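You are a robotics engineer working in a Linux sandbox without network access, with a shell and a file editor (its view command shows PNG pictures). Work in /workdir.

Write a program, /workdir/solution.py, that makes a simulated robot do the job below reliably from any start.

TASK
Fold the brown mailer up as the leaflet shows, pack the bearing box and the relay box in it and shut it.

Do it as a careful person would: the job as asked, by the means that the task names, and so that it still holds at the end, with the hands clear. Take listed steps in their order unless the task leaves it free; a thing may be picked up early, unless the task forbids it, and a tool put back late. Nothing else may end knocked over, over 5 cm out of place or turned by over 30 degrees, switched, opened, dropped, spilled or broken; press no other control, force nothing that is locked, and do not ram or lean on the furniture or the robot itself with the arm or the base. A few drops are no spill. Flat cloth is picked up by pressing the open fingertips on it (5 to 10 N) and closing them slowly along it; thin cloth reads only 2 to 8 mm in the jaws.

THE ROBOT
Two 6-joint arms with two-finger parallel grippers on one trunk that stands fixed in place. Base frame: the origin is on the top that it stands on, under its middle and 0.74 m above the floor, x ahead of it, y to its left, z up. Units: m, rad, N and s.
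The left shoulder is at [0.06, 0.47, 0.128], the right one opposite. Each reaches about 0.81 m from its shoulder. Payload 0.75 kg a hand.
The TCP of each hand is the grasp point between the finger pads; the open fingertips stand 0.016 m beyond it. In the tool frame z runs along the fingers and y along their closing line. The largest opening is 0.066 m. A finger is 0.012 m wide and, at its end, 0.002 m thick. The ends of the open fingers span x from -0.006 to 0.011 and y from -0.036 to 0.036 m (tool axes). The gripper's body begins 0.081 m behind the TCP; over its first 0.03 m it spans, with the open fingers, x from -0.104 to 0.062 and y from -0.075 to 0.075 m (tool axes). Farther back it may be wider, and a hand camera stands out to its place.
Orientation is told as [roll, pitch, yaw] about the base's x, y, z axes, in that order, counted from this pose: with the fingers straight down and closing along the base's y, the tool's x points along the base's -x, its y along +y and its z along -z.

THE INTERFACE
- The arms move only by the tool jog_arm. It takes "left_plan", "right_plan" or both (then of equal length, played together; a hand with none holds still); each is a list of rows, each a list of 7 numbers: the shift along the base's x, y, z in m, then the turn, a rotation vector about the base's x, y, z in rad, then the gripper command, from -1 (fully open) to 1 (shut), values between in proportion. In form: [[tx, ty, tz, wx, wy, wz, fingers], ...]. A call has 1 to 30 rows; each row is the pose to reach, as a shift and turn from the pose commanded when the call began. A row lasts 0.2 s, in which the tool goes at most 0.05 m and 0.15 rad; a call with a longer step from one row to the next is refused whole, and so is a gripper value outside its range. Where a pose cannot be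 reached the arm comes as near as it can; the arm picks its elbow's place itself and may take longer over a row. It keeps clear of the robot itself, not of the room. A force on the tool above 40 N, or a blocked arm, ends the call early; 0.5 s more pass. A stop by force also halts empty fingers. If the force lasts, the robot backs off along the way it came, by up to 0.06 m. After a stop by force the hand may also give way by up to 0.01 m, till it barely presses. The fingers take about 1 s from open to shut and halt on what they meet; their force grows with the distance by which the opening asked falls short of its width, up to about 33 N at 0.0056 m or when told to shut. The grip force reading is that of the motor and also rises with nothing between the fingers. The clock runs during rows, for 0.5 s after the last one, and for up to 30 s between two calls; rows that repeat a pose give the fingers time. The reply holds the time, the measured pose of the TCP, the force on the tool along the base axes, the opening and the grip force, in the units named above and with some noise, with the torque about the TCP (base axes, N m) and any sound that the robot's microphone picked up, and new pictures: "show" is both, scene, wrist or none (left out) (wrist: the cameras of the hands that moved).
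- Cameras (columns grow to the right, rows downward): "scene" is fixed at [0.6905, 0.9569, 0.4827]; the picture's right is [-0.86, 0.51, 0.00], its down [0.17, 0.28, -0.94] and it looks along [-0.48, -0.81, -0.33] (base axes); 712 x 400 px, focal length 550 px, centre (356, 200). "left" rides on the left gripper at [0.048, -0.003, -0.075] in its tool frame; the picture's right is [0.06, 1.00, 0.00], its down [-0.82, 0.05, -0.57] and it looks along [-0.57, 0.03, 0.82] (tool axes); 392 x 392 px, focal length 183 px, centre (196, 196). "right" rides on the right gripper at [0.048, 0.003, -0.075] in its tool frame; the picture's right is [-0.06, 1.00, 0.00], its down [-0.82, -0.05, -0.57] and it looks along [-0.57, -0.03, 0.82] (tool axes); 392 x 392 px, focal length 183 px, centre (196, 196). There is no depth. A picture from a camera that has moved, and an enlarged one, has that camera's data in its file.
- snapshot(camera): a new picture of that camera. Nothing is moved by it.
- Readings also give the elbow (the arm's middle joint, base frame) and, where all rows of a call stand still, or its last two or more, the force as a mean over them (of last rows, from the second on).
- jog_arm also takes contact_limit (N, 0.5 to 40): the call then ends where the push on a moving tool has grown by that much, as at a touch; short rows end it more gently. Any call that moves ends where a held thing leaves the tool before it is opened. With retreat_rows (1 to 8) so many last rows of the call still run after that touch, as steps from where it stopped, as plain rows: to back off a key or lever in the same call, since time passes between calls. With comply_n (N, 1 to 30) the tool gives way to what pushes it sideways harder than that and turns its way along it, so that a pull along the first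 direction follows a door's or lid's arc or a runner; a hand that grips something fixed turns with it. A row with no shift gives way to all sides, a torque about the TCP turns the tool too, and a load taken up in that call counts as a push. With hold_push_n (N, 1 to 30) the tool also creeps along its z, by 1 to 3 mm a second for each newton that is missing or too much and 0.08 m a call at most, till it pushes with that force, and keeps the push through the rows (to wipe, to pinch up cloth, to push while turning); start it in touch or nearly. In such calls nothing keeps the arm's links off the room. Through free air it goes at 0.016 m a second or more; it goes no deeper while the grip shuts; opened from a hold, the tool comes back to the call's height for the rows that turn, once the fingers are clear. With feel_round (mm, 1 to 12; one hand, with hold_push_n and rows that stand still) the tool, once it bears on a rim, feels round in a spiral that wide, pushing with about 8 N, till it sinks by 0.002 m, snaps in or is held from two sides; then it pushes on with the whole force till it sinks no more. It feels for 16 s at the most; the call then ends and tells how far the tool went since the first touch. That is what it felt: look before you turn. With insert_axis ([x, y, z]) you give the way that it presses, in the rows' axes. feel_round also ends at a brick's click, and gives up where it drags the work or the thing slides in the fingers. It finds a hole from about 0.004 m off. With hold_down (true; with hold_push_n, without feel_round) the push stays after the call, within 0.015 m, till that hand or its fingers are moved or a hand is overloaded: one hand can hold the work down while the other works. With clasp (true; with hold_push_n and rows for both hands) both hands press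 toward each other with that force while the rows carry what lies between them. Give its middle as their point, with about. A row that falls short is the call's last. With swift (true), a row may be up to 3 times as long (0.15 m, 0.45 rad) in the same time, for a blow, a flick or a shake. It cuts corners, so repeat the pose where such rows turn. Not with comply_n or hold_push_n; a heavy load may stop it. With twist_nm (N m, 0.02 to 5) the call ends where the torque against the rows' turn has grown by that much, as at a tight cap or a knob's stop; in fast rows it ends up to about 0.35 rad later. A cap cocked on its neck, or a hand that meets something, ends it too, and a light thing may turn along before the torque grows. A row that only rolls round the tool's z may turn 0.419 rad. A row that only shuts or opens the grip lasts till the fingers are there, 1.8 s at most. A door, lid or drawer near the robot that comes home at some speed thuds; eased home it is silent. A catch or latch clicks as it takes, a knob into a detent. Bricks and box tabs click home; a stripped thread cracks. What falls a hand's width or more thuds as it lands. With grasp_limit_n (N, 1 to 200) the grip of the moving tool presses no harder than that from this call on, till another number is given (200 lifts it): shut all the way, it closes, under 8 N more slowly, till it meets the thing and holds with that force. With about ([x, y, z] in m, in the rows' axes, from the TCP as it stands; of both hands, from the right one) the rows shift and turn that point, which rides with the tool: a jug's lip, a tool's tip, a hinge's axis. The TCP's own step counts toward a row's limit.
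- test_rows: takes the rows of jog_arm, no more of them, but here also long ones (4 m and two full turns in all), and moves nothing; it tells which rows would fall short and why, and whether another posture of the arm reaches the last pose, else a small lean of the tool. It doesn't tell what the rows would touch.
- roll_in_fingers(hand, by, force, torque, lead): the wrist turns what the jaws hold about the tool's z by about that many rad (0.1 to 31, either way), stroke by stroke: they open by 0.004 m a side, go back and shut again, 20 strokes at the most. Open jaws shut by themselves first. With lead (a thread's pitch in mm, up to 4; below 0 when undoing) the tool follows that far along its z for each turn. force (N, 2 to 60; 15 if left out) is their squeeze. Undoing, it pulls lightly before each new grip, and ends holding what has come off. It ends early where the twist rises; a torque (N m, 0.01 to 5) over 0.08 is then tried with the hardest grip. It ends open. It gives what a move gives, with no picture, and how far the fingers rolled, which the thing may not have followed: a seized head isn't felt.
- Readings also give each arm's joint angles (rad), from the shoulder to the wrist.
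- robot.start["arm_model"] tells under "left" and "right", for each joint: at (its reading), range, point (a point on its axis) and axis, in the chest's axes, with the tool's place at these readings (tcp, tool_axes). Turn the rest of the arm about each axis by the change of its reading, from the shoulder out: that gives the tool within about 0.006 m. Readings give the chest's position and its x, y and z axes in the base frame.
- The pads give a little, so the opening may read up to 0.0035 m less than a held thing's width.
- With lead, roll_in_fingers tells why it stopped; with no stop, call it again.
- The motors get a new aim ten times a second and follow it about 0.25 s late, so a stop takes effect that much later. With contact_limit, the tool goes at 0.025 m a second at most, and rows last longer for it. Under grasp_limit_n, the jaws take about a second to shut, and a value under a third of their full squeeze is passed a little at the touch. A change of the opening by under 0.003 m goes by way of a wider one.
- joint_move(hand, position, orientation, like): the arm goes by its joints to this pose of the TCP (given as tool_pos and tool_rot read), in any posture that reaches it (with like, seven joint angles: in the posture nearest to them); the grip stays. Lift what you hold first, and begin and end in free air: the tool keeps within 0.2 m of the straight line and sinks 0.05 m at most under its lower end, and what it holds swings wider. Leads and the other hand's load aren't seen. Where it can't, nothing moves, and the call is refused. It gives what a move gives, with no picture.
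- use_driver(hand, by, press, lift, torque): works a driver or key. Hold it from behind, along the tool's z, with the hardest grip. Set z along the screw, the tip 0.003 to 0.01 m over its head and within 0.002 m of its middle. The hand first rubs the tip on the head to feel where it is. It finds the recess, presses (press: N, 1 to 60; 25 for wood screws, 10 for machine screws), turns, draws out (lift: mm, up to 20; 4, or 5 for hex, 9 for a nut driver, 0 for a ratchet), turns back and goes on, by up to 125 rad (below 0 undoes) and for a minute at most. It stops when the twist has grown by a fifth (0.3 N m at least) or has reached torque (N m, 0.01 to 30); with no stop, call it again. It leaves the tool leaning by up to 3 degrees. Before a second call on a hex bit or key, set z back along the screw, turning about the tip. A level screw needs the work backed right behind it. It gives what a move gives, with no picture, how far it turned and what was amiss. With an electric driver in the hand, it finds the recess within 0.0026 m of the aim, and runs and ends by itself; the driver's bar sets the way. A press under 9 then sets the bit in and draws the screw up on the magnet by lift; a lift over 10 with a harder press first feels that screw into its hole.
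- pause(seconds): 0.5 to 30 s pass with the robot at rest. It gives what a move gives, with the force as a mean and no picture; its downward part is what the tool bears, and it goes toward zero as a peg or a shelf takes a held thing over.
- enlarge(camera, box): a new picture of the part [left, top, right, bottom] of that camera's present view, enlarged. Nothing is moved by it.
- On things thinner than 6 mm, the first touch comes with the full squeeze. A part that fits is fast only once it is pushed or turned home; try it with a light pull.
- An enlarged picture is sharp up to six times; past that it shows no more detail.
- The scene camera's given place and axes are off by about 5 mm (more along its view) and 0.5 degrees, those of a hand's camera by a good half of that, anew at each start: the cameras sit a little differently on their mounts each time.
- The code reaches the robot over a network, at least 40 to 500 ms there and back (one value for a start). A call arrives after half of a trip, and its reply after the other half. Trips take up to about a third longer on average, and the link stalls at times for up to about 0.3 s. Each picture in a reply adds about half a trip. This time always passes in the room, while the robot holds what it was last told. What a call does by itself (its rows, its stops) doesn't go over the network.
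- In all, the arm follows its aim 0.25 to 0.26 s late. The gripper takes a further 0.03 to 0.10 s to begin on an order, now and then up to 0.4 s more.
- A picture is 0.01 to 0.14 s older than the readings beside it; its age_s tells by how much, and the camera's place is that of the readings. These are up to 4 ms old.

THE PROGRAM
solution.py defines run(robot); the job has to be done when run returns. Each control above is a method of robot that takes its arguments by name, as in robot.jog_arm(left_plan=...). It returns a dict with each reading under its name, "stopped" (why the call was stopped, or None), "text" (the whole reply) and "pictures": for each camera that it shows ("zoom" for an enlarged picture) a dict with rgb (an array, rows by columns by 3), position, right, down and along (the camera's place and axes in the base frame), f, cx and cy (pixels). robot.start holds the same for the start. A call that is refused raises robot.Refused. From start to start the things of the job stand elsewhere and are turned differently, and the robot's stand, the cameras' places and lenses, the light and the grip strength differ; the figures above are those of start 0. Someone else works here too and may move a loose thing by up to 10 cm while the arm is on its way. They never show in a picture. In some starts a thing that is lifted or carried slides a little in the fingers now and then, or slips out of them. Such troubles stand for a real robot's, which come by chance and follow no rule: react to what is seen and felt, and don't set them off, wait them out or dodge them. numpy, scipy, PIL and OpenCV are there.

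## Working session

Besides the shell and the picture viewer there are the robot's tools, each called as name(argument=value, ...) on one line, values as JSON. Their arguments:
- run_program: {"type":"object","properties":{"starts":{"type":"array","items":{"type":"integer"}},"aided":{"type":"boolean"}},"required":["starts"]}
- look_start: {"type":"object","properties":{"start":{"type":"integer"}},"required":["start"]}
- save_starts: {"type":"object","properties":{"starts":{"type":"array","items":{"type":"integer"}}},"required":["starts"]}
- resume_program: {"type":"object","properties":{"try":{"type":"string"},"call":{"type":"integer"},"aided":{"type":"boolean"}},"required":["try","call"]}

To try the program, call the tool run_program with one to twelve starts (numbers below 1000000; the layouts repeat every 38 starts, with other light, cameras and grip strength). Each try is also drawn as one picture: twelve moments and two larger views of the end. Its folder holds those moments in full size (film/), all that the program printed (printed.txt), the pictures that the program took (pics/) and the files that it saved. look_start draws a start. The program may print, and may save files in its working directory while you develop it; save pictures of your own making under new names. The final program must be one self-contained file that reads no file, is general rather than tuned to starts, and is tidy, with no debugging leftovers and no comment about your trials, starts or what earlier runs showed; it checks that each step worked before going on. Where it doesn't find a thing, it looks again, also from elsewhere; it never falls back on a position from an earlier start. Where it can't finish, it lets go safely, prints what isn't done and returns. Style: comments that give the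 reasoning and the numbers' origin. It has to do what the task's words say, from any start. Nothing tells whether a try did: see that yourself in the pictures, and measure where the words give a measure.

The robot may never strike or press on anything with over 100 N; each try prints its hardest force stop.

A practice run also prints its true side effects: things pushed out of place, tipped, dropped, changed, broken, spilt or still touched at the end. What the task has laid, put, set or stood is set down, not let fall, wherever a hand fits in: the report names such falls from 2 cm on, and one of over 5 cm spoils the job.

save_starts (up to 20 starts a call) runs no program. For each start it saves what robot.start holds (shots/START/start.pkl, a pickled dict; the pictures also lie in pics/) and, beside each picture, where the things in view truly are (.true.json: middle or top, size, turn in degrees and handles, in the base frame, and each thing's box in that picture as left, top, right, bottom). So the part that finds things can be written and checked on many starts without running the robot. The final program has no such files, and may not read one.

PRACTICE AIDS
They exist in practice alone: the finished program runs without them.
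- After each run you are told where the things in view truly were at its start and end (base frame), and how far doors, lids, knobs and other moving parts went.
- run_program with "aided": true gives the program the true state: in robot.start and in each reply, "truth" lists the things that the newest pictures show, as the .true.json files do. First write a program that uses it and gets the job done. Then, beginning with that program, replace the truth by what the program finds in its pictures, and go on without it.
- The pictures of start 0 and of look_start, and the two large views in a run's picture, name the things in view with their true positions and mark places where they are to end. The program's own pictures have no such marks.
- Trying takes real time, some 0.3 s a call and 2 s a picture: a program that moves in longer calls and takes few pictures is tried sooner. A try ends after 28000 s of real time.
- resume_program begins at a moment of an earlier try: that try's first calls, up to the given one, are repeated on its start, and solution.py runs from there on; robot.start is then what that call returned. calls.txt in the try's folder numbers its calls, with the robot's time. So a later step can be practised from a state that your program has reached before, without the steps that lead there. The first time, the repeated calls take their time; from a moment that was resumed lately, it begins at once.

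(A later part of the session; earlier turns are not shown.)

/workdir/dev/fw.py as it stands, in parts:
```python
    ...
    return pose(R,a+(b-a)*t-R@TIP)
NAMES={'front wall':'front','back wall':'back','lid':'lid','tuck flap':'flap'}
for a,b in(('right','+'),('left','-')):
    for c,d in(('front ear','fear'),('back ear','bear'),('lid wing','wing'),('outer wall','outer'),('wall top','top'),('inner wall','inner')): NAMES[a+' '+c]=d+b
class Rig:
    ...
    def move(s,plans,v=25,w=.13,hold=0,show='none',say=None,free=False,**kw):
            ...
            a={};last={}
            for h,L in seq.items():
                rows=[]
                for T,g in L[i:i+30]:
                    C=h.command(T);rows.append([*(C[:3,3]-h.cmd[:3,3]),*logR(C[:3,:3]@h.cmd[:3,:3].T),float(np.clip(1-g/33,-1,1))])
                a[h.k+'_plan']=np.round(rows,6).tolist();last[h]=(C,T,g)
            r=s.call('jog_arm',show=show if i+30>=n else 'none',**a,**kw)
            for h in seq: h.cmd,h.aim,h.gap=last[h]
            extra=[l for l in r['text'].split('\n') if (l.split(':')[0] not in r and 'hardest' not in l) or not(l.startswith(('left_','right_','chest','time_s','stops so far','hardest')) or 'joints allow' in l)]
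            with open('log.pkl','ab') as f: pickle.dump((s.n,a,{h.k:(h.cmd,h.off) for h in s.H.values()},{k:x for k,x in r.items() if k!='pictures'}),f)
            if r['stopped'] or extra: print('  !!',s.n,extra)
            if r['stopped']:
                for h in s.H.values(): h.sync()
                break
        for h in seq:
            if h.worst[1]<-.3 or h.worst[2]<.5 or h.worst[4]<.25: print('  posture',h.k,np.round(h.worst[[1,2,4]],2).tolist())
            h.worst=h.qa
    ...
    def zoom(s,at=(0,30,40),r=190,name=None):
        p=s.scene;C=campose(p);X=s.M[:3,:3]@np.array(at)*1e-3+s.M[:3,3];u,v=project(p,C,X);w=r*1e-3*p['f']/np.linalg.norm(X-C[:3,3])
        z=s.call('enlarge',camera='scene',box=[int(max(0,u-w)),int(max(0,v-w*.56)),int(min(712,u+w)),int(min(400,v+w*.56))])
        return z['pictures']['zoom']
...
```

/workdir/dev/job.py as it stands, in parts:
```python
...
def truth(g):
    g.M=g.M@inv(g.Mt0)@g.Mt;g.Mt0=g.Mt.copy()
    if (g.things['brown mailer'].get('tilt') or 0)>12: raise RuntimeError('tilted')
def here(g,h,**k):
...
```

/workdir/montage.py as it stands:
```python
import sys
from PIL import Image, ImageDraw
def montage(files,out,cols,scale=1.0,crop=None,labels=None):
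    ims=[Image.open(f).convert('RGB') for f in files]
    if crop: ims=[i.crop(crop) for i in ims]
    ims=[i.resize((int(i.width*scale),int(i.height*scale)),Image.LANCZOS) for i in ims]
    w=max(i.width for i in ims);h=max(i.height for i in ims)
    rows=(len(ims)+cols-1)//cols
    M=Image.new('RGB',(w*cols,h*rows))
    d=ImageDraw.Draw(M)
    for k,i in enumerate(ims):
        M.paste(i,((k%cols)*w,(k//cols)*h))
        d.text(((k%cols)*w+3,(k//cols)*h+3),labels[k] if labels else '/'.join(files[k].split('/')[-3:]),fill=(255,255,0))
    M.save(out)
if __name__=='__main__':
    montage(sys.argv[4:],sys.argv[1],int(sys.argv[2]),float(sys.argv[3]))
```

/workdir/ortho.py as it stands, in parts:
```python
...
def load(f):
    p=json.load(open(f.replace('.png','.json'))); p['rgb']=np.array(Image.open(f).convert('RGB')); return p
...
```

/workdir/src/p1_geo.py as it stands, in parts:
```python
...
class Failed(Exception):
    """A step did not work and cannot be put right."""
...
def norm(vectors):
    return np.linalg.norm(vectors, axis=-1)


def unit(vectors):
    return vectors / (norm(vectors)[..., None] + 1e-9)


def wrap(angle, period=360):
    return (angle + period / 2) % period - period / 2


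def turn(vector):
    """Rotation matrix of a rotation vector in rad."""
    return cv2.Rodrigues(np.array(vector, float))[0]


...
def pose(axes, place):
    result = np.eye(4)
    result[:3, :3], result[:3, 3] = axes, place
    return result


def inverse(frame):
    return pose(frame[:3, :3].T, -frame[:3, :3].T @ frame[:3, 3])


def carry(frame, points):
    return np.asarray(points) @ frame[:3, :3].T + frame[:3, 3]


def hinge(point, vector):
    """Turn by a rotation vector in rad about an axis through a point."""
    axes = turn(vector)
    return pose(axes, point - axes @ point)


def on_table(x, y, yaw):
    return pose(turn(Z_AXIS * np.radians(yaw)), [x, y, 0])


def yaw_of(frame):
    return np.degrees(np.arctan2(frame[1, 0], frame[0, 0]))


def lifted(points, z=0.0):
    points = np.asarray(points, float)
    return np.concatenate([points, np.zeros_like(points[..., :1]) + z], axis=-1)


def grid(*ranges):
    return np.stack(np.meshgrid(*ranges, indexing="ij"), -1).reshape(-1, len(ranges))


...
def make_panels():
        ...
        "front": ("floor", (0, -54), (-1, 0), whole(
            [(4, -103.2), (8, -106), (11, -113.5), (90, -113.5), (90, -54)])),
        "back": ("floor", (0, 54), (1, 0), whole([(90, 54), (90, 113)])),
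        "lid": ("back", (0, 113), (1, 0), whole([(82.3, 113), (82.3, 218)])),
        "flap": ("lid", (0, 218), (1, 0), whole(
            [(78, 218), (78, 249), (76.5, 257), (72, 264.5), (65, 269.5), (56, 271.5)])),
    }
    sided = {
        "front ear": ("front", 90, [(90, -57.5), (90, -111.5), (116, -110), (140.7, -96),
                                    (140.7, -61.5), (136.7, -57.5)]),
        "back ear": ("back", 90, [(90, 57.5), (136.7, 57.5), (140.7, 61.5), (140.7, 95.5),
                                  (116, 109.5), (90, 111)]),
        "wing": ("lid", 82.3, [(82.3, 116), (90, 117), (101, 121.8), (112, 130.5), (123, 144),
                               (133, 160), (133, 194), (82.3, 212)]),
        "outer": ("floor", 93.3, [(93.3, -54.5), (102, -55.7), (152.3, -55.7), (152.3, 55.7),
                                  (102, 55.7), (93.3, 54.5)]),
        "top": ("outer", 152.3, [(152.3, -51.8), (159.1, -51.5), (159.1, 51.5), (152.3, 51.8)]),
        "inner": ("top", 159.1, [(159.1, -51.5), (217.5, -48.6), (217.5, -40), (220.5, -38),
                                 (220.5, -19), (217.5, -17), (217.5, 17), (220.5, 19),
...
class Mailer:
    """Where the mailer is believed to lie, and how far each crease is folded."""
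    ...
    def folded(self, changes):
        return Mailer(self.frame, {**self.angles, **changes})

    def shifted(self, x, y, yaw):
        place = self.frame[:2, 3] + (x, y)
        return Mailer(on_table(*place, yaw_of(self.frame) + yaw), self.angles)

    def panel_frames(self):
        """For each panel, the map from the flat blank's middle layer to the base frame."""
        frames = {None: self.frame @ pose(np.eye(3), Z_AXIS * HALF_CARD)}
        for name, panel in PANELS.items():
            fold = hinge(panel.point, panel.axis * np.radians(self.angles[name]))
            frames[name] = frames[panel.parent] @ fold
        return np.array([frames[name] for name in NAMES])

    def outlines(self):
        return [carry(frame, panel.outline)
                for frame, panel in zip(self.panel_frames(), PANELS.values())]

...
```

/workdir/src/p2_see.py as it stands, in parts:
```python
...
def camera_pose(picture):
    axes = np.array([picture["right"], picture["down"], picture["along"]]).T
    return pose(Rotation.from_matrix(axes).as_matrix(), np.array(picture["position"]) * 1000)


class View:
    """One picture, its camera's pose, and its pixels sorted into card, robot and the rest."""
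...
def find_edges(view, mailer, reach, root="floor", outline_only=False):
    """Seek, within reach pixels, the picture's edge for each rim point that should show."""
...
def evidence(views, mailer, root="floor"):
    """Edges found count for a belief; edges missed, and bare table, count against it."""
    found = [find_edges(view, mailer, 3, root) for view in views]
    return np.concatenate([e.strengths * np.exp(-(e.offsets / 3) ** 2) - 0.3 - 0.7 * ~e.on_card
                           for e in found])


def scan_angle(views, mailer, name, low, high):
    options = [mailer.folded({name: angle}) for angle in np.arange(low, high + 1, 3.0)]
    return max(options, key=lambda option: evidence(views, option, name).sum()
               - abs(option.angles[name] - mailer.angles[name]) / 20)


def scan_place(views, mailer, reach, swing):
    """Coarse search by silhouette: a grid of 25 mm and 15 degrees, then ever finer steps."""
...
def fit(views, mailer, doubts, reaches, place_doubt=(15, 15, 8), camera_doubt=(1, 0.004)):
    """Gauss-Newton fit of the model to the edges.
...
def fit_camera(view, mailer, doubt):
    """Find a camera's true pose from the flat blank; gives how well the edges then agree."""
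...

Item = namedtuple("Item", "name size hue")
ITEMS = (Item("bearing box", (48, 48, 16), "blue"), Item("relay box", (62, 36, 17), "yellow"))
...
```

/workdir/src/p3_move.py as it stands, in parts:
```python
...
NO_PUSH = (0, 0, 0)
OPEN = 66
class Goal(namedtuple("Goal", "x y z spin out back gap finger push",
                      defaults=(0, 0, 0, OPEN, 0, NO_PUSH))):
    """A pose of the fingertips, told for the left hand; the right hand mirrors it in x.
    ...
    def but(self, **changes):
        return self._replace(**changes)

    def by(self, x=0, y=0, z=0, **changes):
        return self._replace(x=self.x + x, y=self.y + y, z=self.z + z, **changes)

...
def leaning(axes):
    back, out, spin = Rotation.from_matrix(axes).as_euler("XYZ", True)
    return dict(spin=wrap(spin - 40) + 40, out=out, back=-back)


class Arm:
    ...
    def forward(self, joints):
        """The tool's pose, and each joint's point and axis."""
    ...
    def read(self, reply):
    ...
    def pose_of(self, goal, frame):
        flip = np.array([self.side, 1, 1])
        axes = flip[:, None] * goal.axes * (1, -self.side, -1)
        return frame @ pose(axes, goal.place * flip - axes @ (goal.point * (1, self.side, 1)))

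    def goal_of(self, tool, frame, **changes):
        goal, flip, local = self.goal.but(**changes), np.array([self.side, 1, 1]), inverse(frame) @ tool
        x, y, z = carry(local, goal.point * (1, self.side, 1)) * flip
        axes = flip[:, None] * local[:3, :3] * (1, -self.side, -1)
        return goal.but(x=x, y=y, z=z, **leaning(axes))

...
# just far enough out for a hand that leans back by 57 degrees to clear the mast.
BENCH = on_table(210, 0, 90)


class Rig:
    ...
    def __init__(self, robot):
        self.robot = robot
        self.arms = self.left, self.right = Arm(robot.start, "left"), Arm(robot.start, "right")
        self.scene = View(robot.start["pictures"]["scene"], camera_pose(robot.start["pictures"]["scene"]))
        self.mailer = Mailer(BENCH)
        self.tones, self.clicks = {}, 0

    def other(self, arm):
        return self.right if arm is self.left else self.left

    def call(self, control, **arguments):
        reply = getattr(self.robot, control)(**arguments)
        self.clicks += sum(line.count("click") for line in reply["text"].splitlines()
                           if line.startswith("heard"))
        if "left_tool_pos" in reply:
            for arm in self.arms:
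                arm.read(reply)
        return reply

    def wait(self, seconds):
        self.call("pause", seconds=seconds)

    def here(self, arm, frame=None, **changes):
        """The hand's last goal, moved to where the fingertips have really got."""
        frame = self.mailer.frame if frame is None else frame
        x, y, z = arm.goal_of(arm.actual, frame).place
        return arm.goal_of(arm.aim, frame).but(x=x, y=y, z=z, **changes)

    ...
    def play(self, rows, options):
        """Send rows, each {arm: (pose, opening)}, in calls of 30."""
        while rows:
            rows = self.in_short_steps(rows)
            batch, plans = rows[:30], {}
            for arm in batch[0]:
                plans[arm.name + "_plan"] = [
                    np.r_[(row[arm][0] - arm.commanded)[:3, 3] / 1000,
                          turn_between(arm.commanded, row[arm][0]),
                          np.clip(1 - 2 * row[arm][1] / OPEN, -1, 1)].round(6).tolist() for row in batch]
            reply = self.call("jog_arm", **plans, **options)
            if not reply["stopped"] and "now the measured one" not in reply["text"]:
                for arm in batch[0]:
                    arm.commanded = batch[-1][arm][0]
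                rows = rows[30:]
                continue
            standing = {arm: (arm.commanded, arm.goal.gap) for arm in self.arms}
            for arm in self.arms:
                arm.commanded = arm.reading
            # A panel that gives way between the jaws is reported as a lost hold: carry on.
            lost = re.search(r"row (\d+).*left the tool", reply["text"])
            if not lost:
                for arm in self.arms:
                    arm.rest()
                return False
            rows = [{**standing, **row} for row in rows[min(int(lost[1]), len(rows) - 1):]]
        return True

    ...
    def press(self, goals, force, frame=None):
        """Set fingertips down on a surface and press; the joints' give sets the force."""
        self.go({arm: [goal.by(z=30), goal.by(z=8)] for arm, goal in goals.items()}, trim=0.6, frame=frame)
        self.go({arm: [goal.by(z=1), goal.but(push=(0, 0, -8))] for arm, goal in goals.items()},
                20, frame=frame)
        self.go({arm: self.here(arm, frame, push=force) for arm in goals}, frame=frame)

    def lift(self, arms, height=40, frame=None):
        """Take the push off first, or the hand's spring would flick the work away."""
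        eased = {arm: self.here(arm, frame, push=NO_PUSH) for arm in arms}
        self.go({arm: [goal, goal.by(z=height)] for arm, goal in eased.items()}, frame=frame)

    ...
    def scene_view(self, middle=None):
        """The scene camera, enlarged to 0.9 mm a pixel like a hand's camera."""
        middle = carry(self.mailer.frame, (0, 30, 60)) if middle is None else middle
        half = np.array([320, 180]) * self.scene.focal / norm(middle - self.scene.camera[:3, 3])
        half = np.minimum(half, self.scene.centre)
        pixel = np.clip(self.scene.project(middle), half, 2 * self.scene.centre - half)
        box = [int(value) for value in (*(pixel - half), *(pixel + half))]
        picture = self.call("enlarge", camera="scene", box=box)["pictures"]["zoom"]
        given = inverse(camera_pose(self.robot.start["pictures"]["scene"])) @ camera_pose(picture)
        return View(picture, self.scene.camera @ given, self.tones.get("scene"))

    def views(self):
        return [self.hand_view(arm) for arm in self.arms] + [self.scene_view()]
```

```bash
cd /workdir/src && cat ../runs/062_start5/pics/01{0,1}_*.json | tr -d ' \n' | cut -c1-700; python3 - <<'E'
import re
s=open('p3_move.py').read()
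s=s.replace('''        given = inverse(camera_pose(self.robot.start["pictures"]["scene"])) @ camera_pose(picture)
        return View(picture, self.scene.camera @ given, self.tones.get("scene"))

    def views(self):
        return [self.hand_view(arm) for arm in self.arms] + [self.scene_view()]
''','''        return View(picture, self.scene.camera, self.tones.get("scene"))

    def stand_back(self, arms):
        self.go({arm: HOME for arm in arms}, 175, dwell=1, trim=0.5, frame=BENCH)

    def look(self, arms, expected=None, move=True):
        """Update the belief. expected gives (lowest, likely, highest) for creases that moved."""
        expected = expected or {}
        guess = self.mailer.folded({name: angles[1] for name, angles in expected.items()})
        if move:
            self.stand_back(arms)
        for attempt in range(3):
            views = [self.hand_view(arm) for arm in arms] + [self.scene_view()]
            mailer, agreement = match(views, guess, expected, (0, 125, 175)[attempt])
            if agreement > 0.3:
                self.mailer = mailer
                return mailer.angles
            self.go({arm: self.here(arm).by(z=25) for arm in arms}, dwell=1)
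        raise Failed("the mailer was not found in the expected shape")

    def calibrate(self):
        """Find the blank, and from views of it the arms' joint offsets and the cameras' mounts."""
        for attempt in range(3):
            self.go({arm: Goal(170, 30 - 40 * attempt, 170) for arm in self.arms}, dwell=1, frame=BENCH)
            self.tones = {}
            views = [self.hand_view(arm) for arm in self.arms] + [self.scene_view(BENCH[:3, 3])]
            self.tones = {name: view.tone for name, view in zip(("left", "right", "scene"), views)}
            self.mailer = scan_place(views, Mailer(on_table(190, 0, 0)), 125 + 50 * attempt, 180)
            shots = []
            for goal in (Goal(170, 0, 130, 70, 5, -10), Goal(130, 30, 100, 40, 25, 15), Goal(150, 20, 120),
                         Goal(130, 0, 80, -35, 20, -20), Goal(150, 10, 110, -70, 15, 5), HOME):
                self.go({arm: goal for arm in self.arms}, dwell=1, trim=0.5, frame=BENCH)
                for arm in self.arms:
                    view = self.hand_view(arm)
                    on_tool = inverse(arm.actual) @ view.camera @ inverse(arm.mount)
                    shots.append((arm, arm.joints, on_tool, view))
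            self.fit_arms(shots, (15, 0.06))
            if self.fit_arms(shots, (4, 0.015)):
                view = self.scene_view()
                fit_camera(view, self.mailer, (6, 0.012))
                self.scene.camera = view.camera
                return
            for arm in self.arms:
                arm.offsets, arm.mount = np.zeros(6), np.eye(4)
        raise Failed("the flat mailer was not found")

    def fit_arms(self, shots, doubt):
        """One round of the calibration; True if most views agree on the result."""
        blank, seen = self.mailer, []
        for arm, joints, on_tool, view in shots:
            if fit_camera(view, blank, doubt).mean() > 0.3:
                edges = find_edges(view, blank, 3)
                seen.append((arm, joints, on_tool, view.camera, edges.points[::4], edges.slopes[::4]))
        # The errors to expect: joint offsets, mount shift, mount turn; then the blank's place.
        scale = np.array(([0.015] * 3 + [0.05] * 3 + [2] * 3 + [0.005] * 3) * 2 + [15, 15, 3])

        def misfit(state):
            values = state * scale
            for arm, own in zip(self.arms, values[:24].reshape(2, 12)):
                arm.offsets, arm.mount = own[:6], pose(turn(own[9:]), own[6:9])
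            self.mailer = blank.shifted(*values[24:])
            moved, errors = self.mailer.frame @ inverse(blank.frame), [state]
            for arm, joints, on_tool, camera, points, slopes in seen:
                model = arm.forward(joints + arm.offsets)[0] @ on_tool @ arm.mount
                errors.append(((carry(camera @ inverse(model) @ moved, points) - points) * slopes).sum(1))
            return np.concatenate(errors)

        errors = misfit(least_squares(misfit, np.zeros(27), loss="soft_l1", max_nfev=30).x)
        for arm, joints, on_tool, view in shots:
            view.camera = arm.forward(joints + arm.offsets)[0] @ on_tool @ arm.mount
        for arm in self.arms:
            arm.aim = arm.actual = arm.forward(arm.joints + arm.offsets)[0]
        return len(seen) >= len(shots) - 2 and errors.std() < 1.5
''')
s=s.replace('''"now the measured one" not in reply["text"]''','''"out of reach" not in reply["text"]''')
s=s.replace('''BENCH = on_table(210, 0, 90)
''','''BENCH = on_table(210, 0, 90)
HOME = Goal(160, -10, 130, out=15)    # clear of the mailer in any shape, and in full view of it
''')
open('p3_move.py','w').write(s)
s=open('p2_see.py').read()
s=s.replace('''Item = namedtuple''','''def match(views, mailer, expected, reach):
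    """Fit the whole model, coarse to fine; gives it and how well it agrees (0.7 at best)."""
    mailer = scan_place(views, mailer, reach, 45 if reach else 0)
    mailer = fit(views, mailer, dict.fromkeys(expected, 3), (10, 8, 6, 4, 3))
    for name, (low, _, high) in expected.items():
        mailer = scan_angle(views, mailer, name, low, high)
    doubts = {name: 4 if name in expected else 1.5 for name in NAMES if mailer.angles[name]}
    mailer = fit(views, mailer, doubts, (4, 3, 3, 2))
    found = evidence(views, mailer)
    return mailer, found.sum() / max(len(found), 100)


Item = namedtuple''')
open('p2_see.py','w').write(s)
E
cat > p4_job.py <<'E'


# ------------------------------------------------------------------- the job

class Crease(namedtuple("Crease", "panel x y along_x along_y length")):
    """A point on a crease of the flat blank, the way out to the panel's edge, and how far that is."""

    def goal(self, out, z, lean, gap, finger, push_out=0, push_up=0):
        x, y = self.along_x, self.along_y
        return Goal(self.x + out * x, self.y + out * y, z, 90 * x, lean * x, lean * y, gap, finger,
                    (push_out * x, push_out * y, push_up))


FRONT = Crease("front", 45, -54, 0, -1, 59.5)
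BACK_EAR = Crease("back ear", 90, 79, 1, 0, 50.8)
INNER = Crease("inner", 159.1, 0, 1, 0, 58.4)
PIVOT = (0, 52, 0)              # middle of the smallest circle round the flat blank
PICK_SPOT = (240, 20)           # beside the tray, where a hand can turn freely


def part_way(start, end, share):
    """A pose of the blank between two others, turning about its pivot."""
    yaw = yaw_of(start) + share * wrap(yaw_of(end) - yaw_of(start))
    pivot = carry(start, PIVOT) * (1 - share) + carry(end, PIVOT) * share
    return on_table(*(pivot - carry(on_table(0, 0, yaw), PIVOT))[:2], yaw)


def front_grip(angle, gap, x, height, out=0, **more):
    """Jaws astride the front wall when that is folded by angle."""
    return Goal(x, -54 - height * cos(angle), HALF_CARD + height * sin(angle), 0, out, angle - 90, gap, **more)


class Job(Rig):
    def moved(self, arm, goal, frame):
        """A goal for a mailer that lay at frame, told in the present mailer's frame."""
        return arm.goal_of(arm.pose_of(goal, frame), self.mailer.frame, **goal._asdict())

    # ---- the small boxes

    def find(self, arm, item):
        """Where a small box lies on this hand's side, as (x, y, yaw) in the base frame."""
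        for goal in (Goal(230, -20, 130, -90, -12), Goal(230, 100, 130, -90, -15),
                     Goal(250, -110, 150, -90, -15), Goal(210, 20, 150, 0, 0)):
            self.go({arm: goal}, 175, dwell=1, trim=0.5, frame=BENCH)
            found = find_item(self.hand_view(arm), item)
            if found and found[0] > 0.6:
                return np.array(found[1:])
        raise Failed("the %s was not found" % item.name)

    def slide(self, arm, item, route):
        """Slide a box along the table under a fingertip; False if it is no longer at route[0]."""
        def on_top(place):
            # Near the shoulder the hand leans away from it, or the upper arm would swing back.
            away = lifted(place) - arm.points[0] * (1, 1, 0)
            lean = np.clip((260 - norm(away)) / 4, 0, 30) * unit(away) @ BENCH[:3, :3]
            x, y, _ = carry(inverse(BENCH), lifted(place))
            return Goal(x * arm.side, y, item.size[2], -90, lean[0] * arm.side, lean[1], 0)

        first = on_top(route[0])
        self.go({arm: [first.but(x=max(first.x, 230), z=110, gap=OPEN), first.by(z=45, gap=OPEN)]},
                dwell=1, trim=0.6, frame=BENCH)
        found = find_item(self.hand_view(arm), item)
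        there = found is not None and norm(np.subtract(found[1:3], route[0])) < 15
        if there:
            self.press({arm: on_top(found[1:3] if found[0] > 0.6 else route[0])}, (0, 0, -9), BENCH)
            for start, end in zip(route, route[1:]):
                drag = 3 * unit(on_top(end).place - on_top(start).place) - 9 * Z_AXIS
                self.go({arm: [on_top(place).but(push=drag) for place in np.linspace(start, end, 6)[1:]]},
                        60, frame=BENCH)
            self.lift([arm], 30, BENCH)
        self.go({arm: arm.goal.but(x=max(arm.goal.x, 230), z=110)}, frame=BENCH)
        return there

    def clear_way(self, target):
        """Slide aside any box that lies where the blank or the fingers will pass."""
        frames = [part_way(self.mailer.frame, target, share) for share in np.linspace(0, 1, 30)]
        frames += [on_table(x, 0, 90) for x in np.linspace(200, 335, 8)]
        free = np.ones((1000, 1000), np.uint8)      # mm, with the base's origin in the middle
        for frame in frames:
            for outline in Mailer(frame).outlines():
                cv2.fillPoly(free, [np.int32(outline[:, 1::-1] + 500)], 0)
        room = cv2.distanceTransform(free, cv2.DIST_L2, 5)
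        middle = self.mailer.frame[0, 3]
        for arm, item in self.owners:
            for _ in range(5):
                place = self.find(arm, item)[:2]
                if room[tuple(np.int32(place + 500))] > 46:     # half a diagonal and 10 mm
                    break
                # The table is known to reach 130 mm each way from the blank's floor.
                spots = grid(np.arange(min(place[0], middle - 70), max(place[0], middle + 90), 5),
                             arm.side * np.arange(170, 390, 5))
                lack = np.maximum(0, 64 - room[tuple(np.int32(spots + 500).T)])
                lack += np.maximum(0, 160 - norm(spots - arm.points[0, :2]))
                self.slide(arm, item, [place, spots[np.argmin(norm(spots - place) + 10 * lack)]])
            else:
                raise Failed("the %s lies in the way" % item.name)
            self.stand_back([arm])

    def assign_items(self):
        """The bearing box is expected on the blank's -x side; the scene camera has the last word."""
        picture = self.call("snapshot", camera="scene")["pictures"]["scene"]
        view, self.owners = View(picture, self.scene.camera, self.tones["scene"]), []
        for item, side in zip(ITEMS, (-1, 1)):
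            found = find_item(view, item)
            y = found[2] if found and found[0] > 0.5 else side * self.mailer.frame[1, 0]
            self.owners.append((self.left if y > 0 else self.right, item))

    def pack(self):
        for arm, item in self.owners:
            for _ in range(6):
                if self.pick(arm, item) and self.put_in(arm, item):
                    break
            else:
                raise Failed("the %s is not packed" % item.name)

    def pick(self, arm, item):
        place = self.find(arm, item)
        spot = carry(BENCH, (PICK_SPOT[0] * arm.side, PICK_SPOT[1], 0))[:2]
        if norm(place[:2] - spot) > 30:
            # A box that lies behind the lid's wing goes outward first.
            corner = [(place[0], spot[1])] if abs(place[1]) < abs(spot[1]) - 15 else []
            self.slide(arm, item, [place[:2], *corner, spot])
            place = self.find(arm, item)
            if norm(place[:2] - spot) > 30:
                return False
        period = 90 if item.size[0] == item.size[1] else 180

        def grasp(place, near_spin):
            x, y, _ = carry(inverse(BENCH), lifted(place[:2]))
            return Goal(x * arm.side, y, 3, near_spin + wrap((place[2] - 90) * arm.side - near_spin, period))

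        goal = grasp(place, 90)
        self.go({arm: [goal.by(z=125, out=-10), goal.by(z=40)]}, dwell=1, trim=0.8, frame=BENCH)
        found = find_item(self.hand_view(arm), item)
        if found and norm(found[1:3] - place[:2]) < 15:
            goal = grasp(found[1:] if found[0] > 0.6 else place, goal.spin)
            self.go({arm: [goal.by(z=22), goal, goal.but(gap=0)]}, 60, dwell=3, frame=BENCH)
            if self.holds(arm, item):
                return True
        self.go({arm: [self.here(arm, BENCH, gap=OPEN), goal.by(z=125, out=-10)]}, frame=BENCH)
        return False

    @staticmethod
    def holds(arm, item):
        return -5 < arm.width - item.size[1] < 3

    def put_in(self, arm, item):
        """Carry the box low, lift it just over the wall and set it down in its half of the tray."""
        down = Goal(31, 0, 5, 90, gap=0)
        self.go({arm: [self.here(arm).by(z=14), Goal(215, -5, 17, 90, gap=0), Goal(160, -5, 17, 90, gap=0)]},
                trim=0.7)
        if self.holds(arm, item):
            self.go({arm: [down.but(x=145, y=-5, z=80), down.but(y=-5, z=80), down.but(z=25)]}, trim=0.7)
        carried = self.holds(arm, item)
        if carried:
            self.go({arm: down}, 25)
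        release = self.here(arm, gap=item.size[1] + 9)
        self.go({arm: release}, dwell=2)
        self.go({arm: release.but(y=min(release.y, -6), z=95)})
        self.look(self.arms)
        return carried

    # ---- the blank

    def square_blank(self):
        """Turn and drag the flat blank to the bench with two fingertips, 45 degrees a stroke."""
        self.assign_items()
        # Never toward the leaflet, which stands just behind the flap.
        target = on_table(max(BENCH[0, 3], self.mailer.frame[0, 3] + 5), 0, 90)
        self.clear_way(target)
        solid = cv2.erode(np.uint8(CHART >= 0), np.ones((25, 25)))
        spots = lifted(np.argwhere(solid[::4, ::4])[:, ::-1] * 4 - 300)
        for _ in range(9):
            self.look(self.arms)
            start = self.mailer.frame
            angle = abs(wrap(yaw_of(start) - 90))
            if angle < 3 and norm((start - target)[:2, 3]) < 7:
                return
            frames = [part_way(start, target, share) for share in np.linspace(0, 1 / (angle // 46 + 1), 7)]
            routes = {}
            for arm in self.arms:
                wanted = carry(frames[3], PIVOT) + (45, 125 * arm.side, 0)
                spot = spots[np.argmin(norm((carry(frames[3], spots) - wanted) * (1, 1.5, 1)))]
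                routes[arm] = [Goal(*carry(inverse(BENCH) @ frame, spot)[:2] * (arm.side, 1), 4, 90, 10, gap=0)
                               for frame in frames]
            self.drag(routes, (0, 0, -11))
        raise Failed("the blank could not be brought between the arms")

    def drag(self, routes, push):
        self.press({arm: route[0] for arm, route in routes.items()}, push, BENCH)
        plans = {}
        for arm, route in routes.items():
            way = route[-1].place - route[0].place
            friction = 3 * way / max(norm(way), 10)
            plans[arm] = [goal.but(z=arm.goal.z, push=friction + push) for goal in route[1:]]
        self.go(plans, 50, dwell=1, frame=BENCH)
        self.lift(self.arms, 30, BENCH)

    def pinch_up(self, arm, crease, free, margin=4, force=13):
        """Raise a flat panel's edge by some 15 degrees, so that a finger fits under it.

        One fingertip presses just inside the crease, the other closes lightly on
        the edge, and the hand rolls about the first.
        """
        name = crease.panel + ("" if crease is FRONT else arm.mark)
        for _ in range(4):
            self.press({arm: crease.goal(crease.length + margin - OPEN, 4, 2.3, OPEN, -1)}, (0, 0, -20))
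            out = (arm.goal.x - crease.x) * crease.along_x + (arm.goal.y - crease.y) * crease.along_y
            z, gap = arm.goal.z, 46
            self.go({arm: crease.goal(out, z, 2.3, gap, (margin - OPEN) / gap, -2, -20)},
                    dwell=3, grasp_limit_n=7)
            self.go({arm: [crease.goal(out, z, 2.3 - 42.3 * share, gap, (margin + 4 * share - OPEN) / gap,
                                       2 * share - 2, (20 - force) * share - 20)
                           for share in np.linspace(0, 1, 12)[1:]]})
            self.go({arm: arm.goal.but(gap=OPEN, finger=-1)}, grasp_limit_n=200)
            self.lift([arm], 50)
            if self.look(free, {name: (-3, 15, 36)})[name] > 9:
                return
        raise Failed("the %s would not come up" % crease.panel)

    def fold_front(self):
        """Fold the front wall to 147 degrees and hold it there: it then stands at about 88."""
        arm, holder = self.left, self.right
        self.pinch_up(arm, FRONT, self.arms, margin=3, force=20)
        for _ in range(4):
            angle = self.mailer.angles["front"]
            if angle < 50:
                self.scoop_front(arm, holder, angle)
            else:
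                self.go({arm: front_grip(angle, 30, 32, 90)}, trim=0.7)
                self.go({arm: [front_grip(angle, gap, 32, 40) for gap in (30, 0)]}, dwell=2)
            # The ears come down on the side walls and bend back, which takes 25 N.
            self.go({arm: [front_grip(a, 0, 32, 40) for a in np.linspace(max(angle, 70), 138, 8)]
                     + [front_grip(143, 0, 32, 40, push=(0, 0, -10)),
                        front_grip(147, 0, 32, 40, push=(0, 0, -18))]}, dwell=3)
            self.go({arm: self.here(arm, push=(0, 0, -24))}, dwell=2)
            self.wait(20)
            self.go({arm: [front_grip(140, 0, 32, 40, push=(0, 0, -3))]
                     + [front_grip(a, 0, 32, 40) for a in np.linspace(135, 90, 6)]
                     + [front_grip(90, 30, 32, 40), front_grip(90, 30, 32, 90)]})
            ears = {"front ear" + mark: (-36, -12, 9) for mark in "+-"}
            if self.look(self.arms, {"front": (0, 87, 105), **ears})["front"] > 83:
                return
        raise Failed("the front wall does not stand")

    def scoop_front(self, arm, holder, angle):
        """Lift the front wall to 60 degrees on one finger and close the jaws on it."""
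        crease, lean = FRONT._replace(x=32), 30
        depth = (crease.length * sin(angle) - 5) / cos(lean)

        def under(a, share=1):
            push = share * (140 / crease.length * sin(a) + 1.2 * cos(a))    # the crease takes 140 N mm
            return crease.goal(crease.length * cos(a) + HALF_CARD - depth * sin(lean),
                               crease.length * sin(a) + HALF_CARD - depth * cos(lean),
                               lean, 36, 1, -push).but(out=20)

        def against_holder(goals, **options):
            self.go({arm: goals, holder: [holder.goal.but(push=(0, -goal.push[1], -20)) for goal in goals]},
                    250, **options)

        first = under(angle, 0)
        self.go({arm: Goal(80, -100, 70, 0, 22, -10, 40), holder: Goal(60, 28, 60, 90, 20, gap=0)})
        self.press({holder: Goal(60, 28, 4, 90, 20, gap=0)}, (0, 0, -20))
        self.go({arm: first.by(y=-14, z=30)}, trim=0.7)
        self.go({arm: first.by(y=-14)})
        against_holder([first.by(y=-6), first, under(angle, 0.5)] + [under(a) for a in np.linspace(angle, 60, 7)]
                       + [front_grip(60, gap, 32, 40, 20, finger=0.85, push=(0, 2.5, 0)) for gap in (30, 20)])
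        against_holder([front_grip(60, 10, 32, 40, 20, finger=0.6, push=(0, 1, 0)),
                        front_grip(60, 0, 32, 40, 20)], dwell=3)
        self.lift([holder], 30)
        self.go({holder: Goal(170, 15, 100, 90, 10, gap=0)})

    def fold_ears(self, arm):
        holder = self.other(arm)
        self.go({holder: Goal(135, 15, 90, 90, 10, gap=0)})
        self.press({holder: Goal(125, 15, 4, 90, 10, gap=0)}, (0, 0, -20))
        self.look([arm])
        for crease in (INNER, BACK_EAR):
            self.go({arm: crease.goal(crease.length - 50, 90, 0, OPEN, -1)})
            self.pinch_up(arm, crease, [arm])
        for name, fold in (("back ear", self.fold_back_ear), ("front ear", self.fold_front_ear)):
            for _ in range(3):
                fold(arm, self.mailer.angles[name + arm.mark])
                if self.look([arm], {name + arm.mark: (-18, 90, 111)})[name + arm.mark] > 80:
                    break
            else:
                raise Failed("a %s does not stand square" % name)
        self.lift([holder], 80)
        self.stand_back([holder])

    def fold_back_ear(self, arm, angle):
        """One finger lifts the ear, pushes it over and presses it flat: it then stands at 93."""
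        ear, lean = BACK_EAR, 20
        depth = min(ear.length * sin(angle) - 5, 13) / cos(lean)

        def at(a, lift=0, press=0):
            tilt = np.interp(a, [90, 140], [lean, 12])
            if a <= 90 - lean:
                return ear.goal(ear.length * cos(a) + HALF_CARD - depth * sin(lean),
                                ear.length * sin(a) + HALF_CARD - depth * cos(lean), tilt, 40, 1, -lift * cos(a))
            reach = ear.length - max(depth, 12)
            return ear.goal(reach * cos(a) + HALF_CARD * sin(a), HALF_CARD + reach * sin(a) - HALF_CARD * cos(a),
                            tilt, 40, 1, -press * sin(a), press * cos(a))

        self.go({arm: [at(angle).by(x=25, z=75), at(angle).by(x=12, z=30)]}, trim=0.7)
        self.go({arm: at(angle).by(x=12)})
        self.go({arm: [at(a, lift=2.5) for a in np.linspace(min(angle, 70), 70, 6)]
                 + [at(a) for a in np.linspace(70, 172, 8)[1:]] + [at(172, press=5)]}, 40, dwell=4)
        self.go({arm: [at(a) for a in np.linspace(172, 86, 5)] + [at(86).by(x=8), at(86).by(x=8, z=50)]})

    def fold_front_ear(self, arm, angle):
        """Grip the upright ear and swing it to 160 degrees for 10 s: it then stands at 88."""
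        wall = self.mailer.angles["front"]

        def at(a, gap, height=34, reach=40):
            return Goal(90 + reach * cos(a), -54 - height * cos(wall) + reach * sin(a) * sin(wall),
                        HALF_CARD + height * sin(wall) + reach * sin(a) * cos(wall),
                        a, 12 * cos(a), 12 * sin(a) + wall - 90, gap)

        self.go({arm: at(angle, 30, 80)}, trim=0.7)
        self.go({arm: [at(angle, 30), at(angle, 0)]}, dwell=2)
        self.go({arm: [at(a, 0) for a in np.linspace(angle, 162, 26)]})
        self.wait(10)
        self.go({arm: [at(a, 0) for a in np.linspace(155, 90, 10)] + [at(90, 30), at(90, 30, 90)]})

    def raise_back(self):
        """Raise back wall and lid by the right ear, and leave the right hand clamping it.

        The flap lies under the mast, so the left hand first pulls the blank out by
        its front wall, and brings it back while the lid rises.
        """
        puller, lifter = self.left, self.right
        wall = self.look(self.arms)["front"] + 2

        def on_ear(angle, back, gap, above=0, **more):
            return Goal(90, 54 + 36 * cos(angle) - 26 * sin(angle) + above * sin(back),
                        HALF_CARD + 36 * sin(angle) + 26 * cos(angle) + above * cos(back), 90, 0, back, gap, **more)

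        self.go({puller: front_grip(wall, 30, 45, 85, 28)}, trim=0.7)
        self.go({puller: [front_grip(wall, gap, 45, 34, 28) for gap in (30, 0)]}, dwell=2)
        far = on_table(327, 0, 90)
        self.go({puller: self.moved(puller, puller.goal.by(z=1), far), lifter: self.moved(lifter, HOME.but(y=50), far)},
                50, dwell=1)
        self.mailer.frame = far
        self.look([lifter], move=False)
        if self.mailer.frame[0, 3] < 315:
            raise Failed("the blank did not come out from under the mast")
        self.go({lifter: [Goal(120, 70, 100, 90, 5, 15, 30), on_ear(0, 30, 30, 45)]}, trim=0.7)
        self.go({lifter: [on_ear(0, 30, 30), on_ear(0, 30, 0)]}, dwell=2)
        plans = {puller: [], lifter: []}
        for angle in np.arange(2, 90.1, 1.5):
            frame = on_table(np.interp(angle, [30, 45, 70], [327, 290, 205]), 0, 90)
            force = 4 * sin(angle + 35)
            plans[lifter].append(self.moved(lifter, on_ear(angle, 30 - angle / 1.5, 0, push=(0, -force, 0)), frame))
            plans[puller].append(self.moved(puller, front_grip(92, 0, 45, 34, 28, push=(0, force, -3)), frame))
        self.go(plans)
        self.mailer.frame = on_table(*(frame[:2, 3] + (puller.actual - puller.aim)[:2, 3]), 90)
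        self.go({lifter: on_ear(92, -30, 0, push=(0, -3, -15)), puller: self.here(puller, push=(0, 3, -3))}, 25)
        self.go({lifter: self.here(lifter, push=(0, 0, -15)), puller: self.here(puller, push=NO_PUSH)})
        self.go({puller: [puller.goal.but(gap=36), puller.goal.by(x=20, z=50, gap=36)]})
        if self.look([puller], {"back": (30, 90, 96), "lid": (-24, 0, 12)})["back"] < 82:
            raise Failed("the back wall is not up")

    def lean_lid_back(self):
        """Bend the lid back for good by 13 degrees, or its wings would catch the side walls."""
        arm = self.left

        def at(angle):
            return Goal(50, 47 + 90 * sin(angle), 60 + 90 * cos(angle), 90, 10, -35, 0)

        for most in (35, 42, 50):
            self.go({arm: [Goal(120, 0, 150, 90, 10, -35, 0), at(-12)]}, trim=0.6)
            self.go({arm: [at(angle) for angle in np.linspace(0, most, 5)]}, 50, dwell=5)
            self.go({arm: [at(-12), Goal(150, -10, 150, 90, 10, -20, 30)]})
            if self.look([arm], {"lid": (-33, -12, 9)})["lid"] < -9:
                return
        raise Failed("the lid does not lean back")

    def raise_side(self, arm):
        """Lift the side flap by its raised edge until the outer wall stands; it sinks back to 50."""
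        for _ in range(3):
            edge = carry(inverse(self.mailer.frame) @ self.mailer.panel_frames()[NAMES.index("inner" + arm.mark)],
                         (217.5 * arm.side, 0, 0))
            x, z, lean, depth = abs(edge[0]) - 93.3, edge[2] - HALF_CARD, 14, min(13, edge[2] - 5)
            radius, first = np.hypot(x, z), np.degrees(np.arctan2(z, x))

            def at(angle, shorter, push=0):
                return Goal(93.3 + (radius - shorter) * cos(angle) + HALF_CARD - depth * sin(lean), -5,
                            HALF_CARD + (radius - shorter) * sin(angle) - depth * cos(lean),
                            90, lean, max(-22, -angle / 2), 40, 1, (-push * cos(angle), 0, 0))

            self.go({arm: [Goal(190, -5, 100, 60, gap=40), at(first, 0).by(x=12, z=30)]}, trim=0.7)
            self.go({arm: at(first, 0).by(x=12)})
            self.go({arm: [at(angle, min(7, (angle - first) / 2.5), 2) for angle in np.linspace(first, 105, 11)]},
                    40, dwell=15)
            self.go({arm: [at(angle, 5) for angle in (95, 85, 75, 65)] + [at(60, -30)]})
            if self.look([arm], {"outer" + arm.mark: (0, 51, 72), "inner" + arm.mark: (0, 21, 51)})["outer" + arm.mark] > 35:
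                return
        raise Failed("a side wall would not come up")

    def ease_back(self):
        """Let the clamped back wall out to 87 degrees: past 90 its corner blocks the wall's top."""
        arm = self.right
        for _ in range(4):
            excess = np.clip(self.mailer.angles["back"] - 87, -5, 5)
            if abs(excess) < 2:
                return
            goal = self.here(arm, push=(0, 0, -8))
            x, y, z = carry(hinge(np.array([0, 54, HALF_CARD]), -X_AXIS * np.radians(excess)), goal.place)
            self.go({arm: goal.but(y=y, z=z, back=goal.back + excess)}, 10, dwell=2)
            self.look([self.left], {"back": (78, 87, 96)})

    def roll_side(self, arm):
        """Roll the inner wall over the ears, squeeze the double wall and slide its tabs home."""
        def at(x, z, lean, gap=None, push=NO_PUSH):
            return Goal(x, 10, z, 90, lean, -15, gap or 97 - x, -1, push)

        clicks = self.clicks
        self.go({arm: [at(170, 135, 15, 32), at(180, 125, 20, 32), at(175, 78, 20, 32)]}, trim=0.6)
        self.go({arm: [at(150, 74, 25, 32), at(95, 72, 25, 32)]}, 50)
        # Pressing close to the fold bends the wall top's crease before the inner wall's.
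        self.go({arm: [at(*place, 32, (-1, 0, -4)) for place in
                       ((87, 72, 20), (83, 69, 15), (81, 64, 10), (80, 60, 10), (78, 54, 5))]}, 12, dwell=2)
        self.go({arm: [at(x, z, 0, 32, (0, 0, -2)) for x, z in ((74, 35), (72, 22))]}, 30, dwell=1)
        self.go({arm: [at(76, 21, 0), at(84, 21, 0)]}, 15, dwell=2)
        squeeze = Goal(90, 10, 21, 90, 0, -15, 0)
        self.go({arm: squeeze}, dwell=4)
        self.go({arm: squeeze.but(z=12, push=(0, 0, -12))}, 10, dwell=4, grasp_limit_n=8)
        self.go({arm: self.here(arm, push=NO_PUSH, gap=26)})
        self.go({arm: [arm.goal, squeeze.but(x=88, y=3, z=85, gap=26)]}, grasp_limit_n=200)
        angles = self.look([arm], {"outer" + arm.mark: (45, 90, 93), "top" + arm.mark: (30, 87, 93),
                                   "inner" + arm.mark: (30, 93, 120)})
        if self.clicks < clicks + 2 and not (angles["outer" + arm.mark] > 85
                                             and angles["top" + arm.mark] + angles["inner" + arm.mark] > 172):
            raise Failed("the tabs of a side wall are not in their slots")

    def left_side(self):
        self.raise_side(self.left)
        self.ease_back()
        self.roll_side(self.left)

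    def right_side(self):
        arm = self.right
        self.hold(self.left)
        eased = self.here(arm, push=NO_PUSH)
        self.go({arm: [eased, eased.but(gap=20), eased.by(y=-25, z=60, gap=20)]})
        self.look([arm], {"back": (72, 84, 93)})
        self.raise_side(arm)
        self.roll_side(arm)
        self.let_go(self.left)

    def hold(self, arm):
        """Hold the tray by a wall's top, leaning well out of the lid's way."""
        self.go({arm: WALL_TOP.by(x=30, z=45, out=30)})
        self.press({arm: WALL_TOP}, (-4.5, 0, -18))

    def let_go(self, arm):
        self.lift([arm], 20)
        self.stand_back([arm])

    def square_tray(self):
        for _ in range(3):
            self.look(self.arms)
            start = self.mailer.frame
            if abs(yaw_of(start) - 90) < 6 and norm((start - BENCH)[:2, 3]) < 15:
                return
            self.go({arm: WALL_TOP.by(x=30, z=45, out=25) for arm in self.arms})
            frames = [part_way(start, BENCH, share) for share in np.linspace(0, 1, 5)]
            self.drag({arm: [arm.goal_of(arm.pose_of(WALL_TOP.but(out=25), frame), BENCH, gap=0, finger=0)
                             for frame in frames] for arm in self.arms}, (-3, 0, -10))
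        self.look(self.arms)

    # ---- the lid

    def on_lid(self, slope, x, up, inward, **more):
        """A goal that lies up the lid from its hinge and inward of its middle layer."""
        back = self.mailer.angles["back"]
        return Goal(x, 54 + 59 * cos(back) - up * cos(slope) - inward * sin(slope),
                    HALF_CARD + 59 * sin(back) + up * sin(slope) - inward * cos(slope), **more)

    def fold_wing(self, arm):
        """A wing only enters the tray if it stands at 90 or more, so it is pinched flat on the lid."""
        name = "wing" + arm.mark
        self.hold(self.other(arm))
        self.look([arm])
        for _ in range(5):
            if self.mailer.angles[name] < 35:
                self.crease_wing(arm, self.mailer.angles[name])
                likely = 54
            else:
                likely = 96 if self.pinch_wing(arm) else 66
            lid = self.mailer.angles["lid"]
            if self.look([arm], {"lid": (lid - 15, lid, lid + 15), name: (-9, likely, 111)})[name] > 88 and likely > 90:
                return
        raise Failed("a lid wing does not stand square")

    def crease_wing(self, arm, angle):
        slope, lean = self.mailer.lid_slope, 35

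        def at(a, gap, above=0):
            reach = 32 + above * sin(lean)
            axes = Rotation.from_euler("XZY", [90 - slope, -a, lean], True).as_matrix()
            return self.on_lid(slope, 82.3 + reach * cos(a), 70 + above * cos(lean), reach * sin(a),
                               gap=gap, **leaning(axes))

        self.go({arm: [at(angle, 36, 45).by(x=40, y=-30), at(angle, 36, 45)]}, trim=0.7)
        self.go({arm: [at(angle, 36), at(angle, 0)]}, dwell=2)
        self.go({arm: [at(a, 0) for a in np.linspace(angle, 100, 11)]}, dwell=12)
        self.go({arm: [at(a, 0) for a in range(90, 49, -10)] + [at(50, 24), at(50, 24, 50)]})

    def pinch_wing(self, arm):
        slope = self.mailer.lid_slope

        def at(x, out, gap=42, inward=-5):
            return self.on_lid(slope, x, 66, inward, out=out, back=slope - 90, gap=gap, finger=-1)

        self.go({arm: [Goal(160, 20, 130, out=10, gap=44), at(135, 22)]}, trim=0.7)
        self.go({arm: [at(110, 35), at(85, 45), at(62, 55, 36), at(48, 60, 26)]}, 25)
        self.go({arm: at(50, 60, 0, 1.5)}, dwell=8)
        flat = arm.width < 12
        self.go({arm: [at(52, 60), at(85, 45), at(135, 22), Goal(160, 30, 130, out=10, gap=44)]})
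        return flat

    def fold_wings(self):
        self.fold_wing(self.right)
        self.let_go(self.left)
        self.look(self.arms)
        self.fold_wing(self.left)

    def fold_flap(self):
        """Fold the flap only to 55 degrees for good: its spring is what keeps the lid shut."""
        arm = self.left
        for _ in range(3):
            start, angle = self.mailer.lid_slope, self.mailer.angles["flap"]

            def at(a, gap, reach=36):
                slope = start + 0.15 * (a - angle)
                return self.on_lid(slope, 35, 105 + reach * cos(a), reach * sin(a),
                                   out=25, back=slope - a - 90, gap=gap)

            self.go({arm: [at(angle, 36, 80).by(x=120, y=-30), at(angle, 36, 80)]}, trim=0.7)
            self.go({arm: [at(angle, 36), at(angle, 0)]}, dwell=2)
            self.go({arm: [at(a, 0) for a in np.linspace(angle, 110, 12)]}, dwell=20)
            self.go({arm: [at(a, 0) for a in range(100, 59, -10)]
                     + [at(60, 24), at(60, 24, 80), at(60, 24, 80).by(x=130, y=-20)]})
            lid = self.mailer.angles["lid"]
            if self.look([arm], {"lid": (lid - 21, lid, lid + 21), "flap": (-9, 57, 81)})["flap"] > 42:
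                return
        raise Failed("the tuck flap is not folded")

    def lower_lid(self):
        """Bring the lid down so that the wings enter; held there, it stays half shut."""
        arm = self.left

        def at(slope, inward=-4, push=0):
            return self.on_lid(slope, 25, 93, inward, out=15, back=np.interp(slope, [40, 100], [0, 12]), gap=0,
                               push=(0, -push * sin(slope), -push * cos(slope)))

        start = self.mailer.lid_slope
        self.go({arm: [at(start, -30).by(x=125), at(start, -26)]}, trim=0.7)
        for end in (65, 55, 15):
            self.go({arm: [at(slope, push=1.5) for slope in np.linspace(start, end, 6)]}, 40)
            start = end
            if self.here(arm).y > arm.goal.y + 11:
                raise Failed("a wing does not enter the tray")
        self.wait(10)
        self.go({arm: [at(30), at(50), at(55, -20)]}, 50)
        self.go({arm: arm.goal.by(x=110)})
        self.look([arm], {"back": (81, 87, 93), "lid": (15, 45, 75), "flap": (30, 57, 81)})

    def tuck(self):
        """The front fingertip bends the flap in behind the wall, the rear one takes over on the lid."""
        arm = self.left

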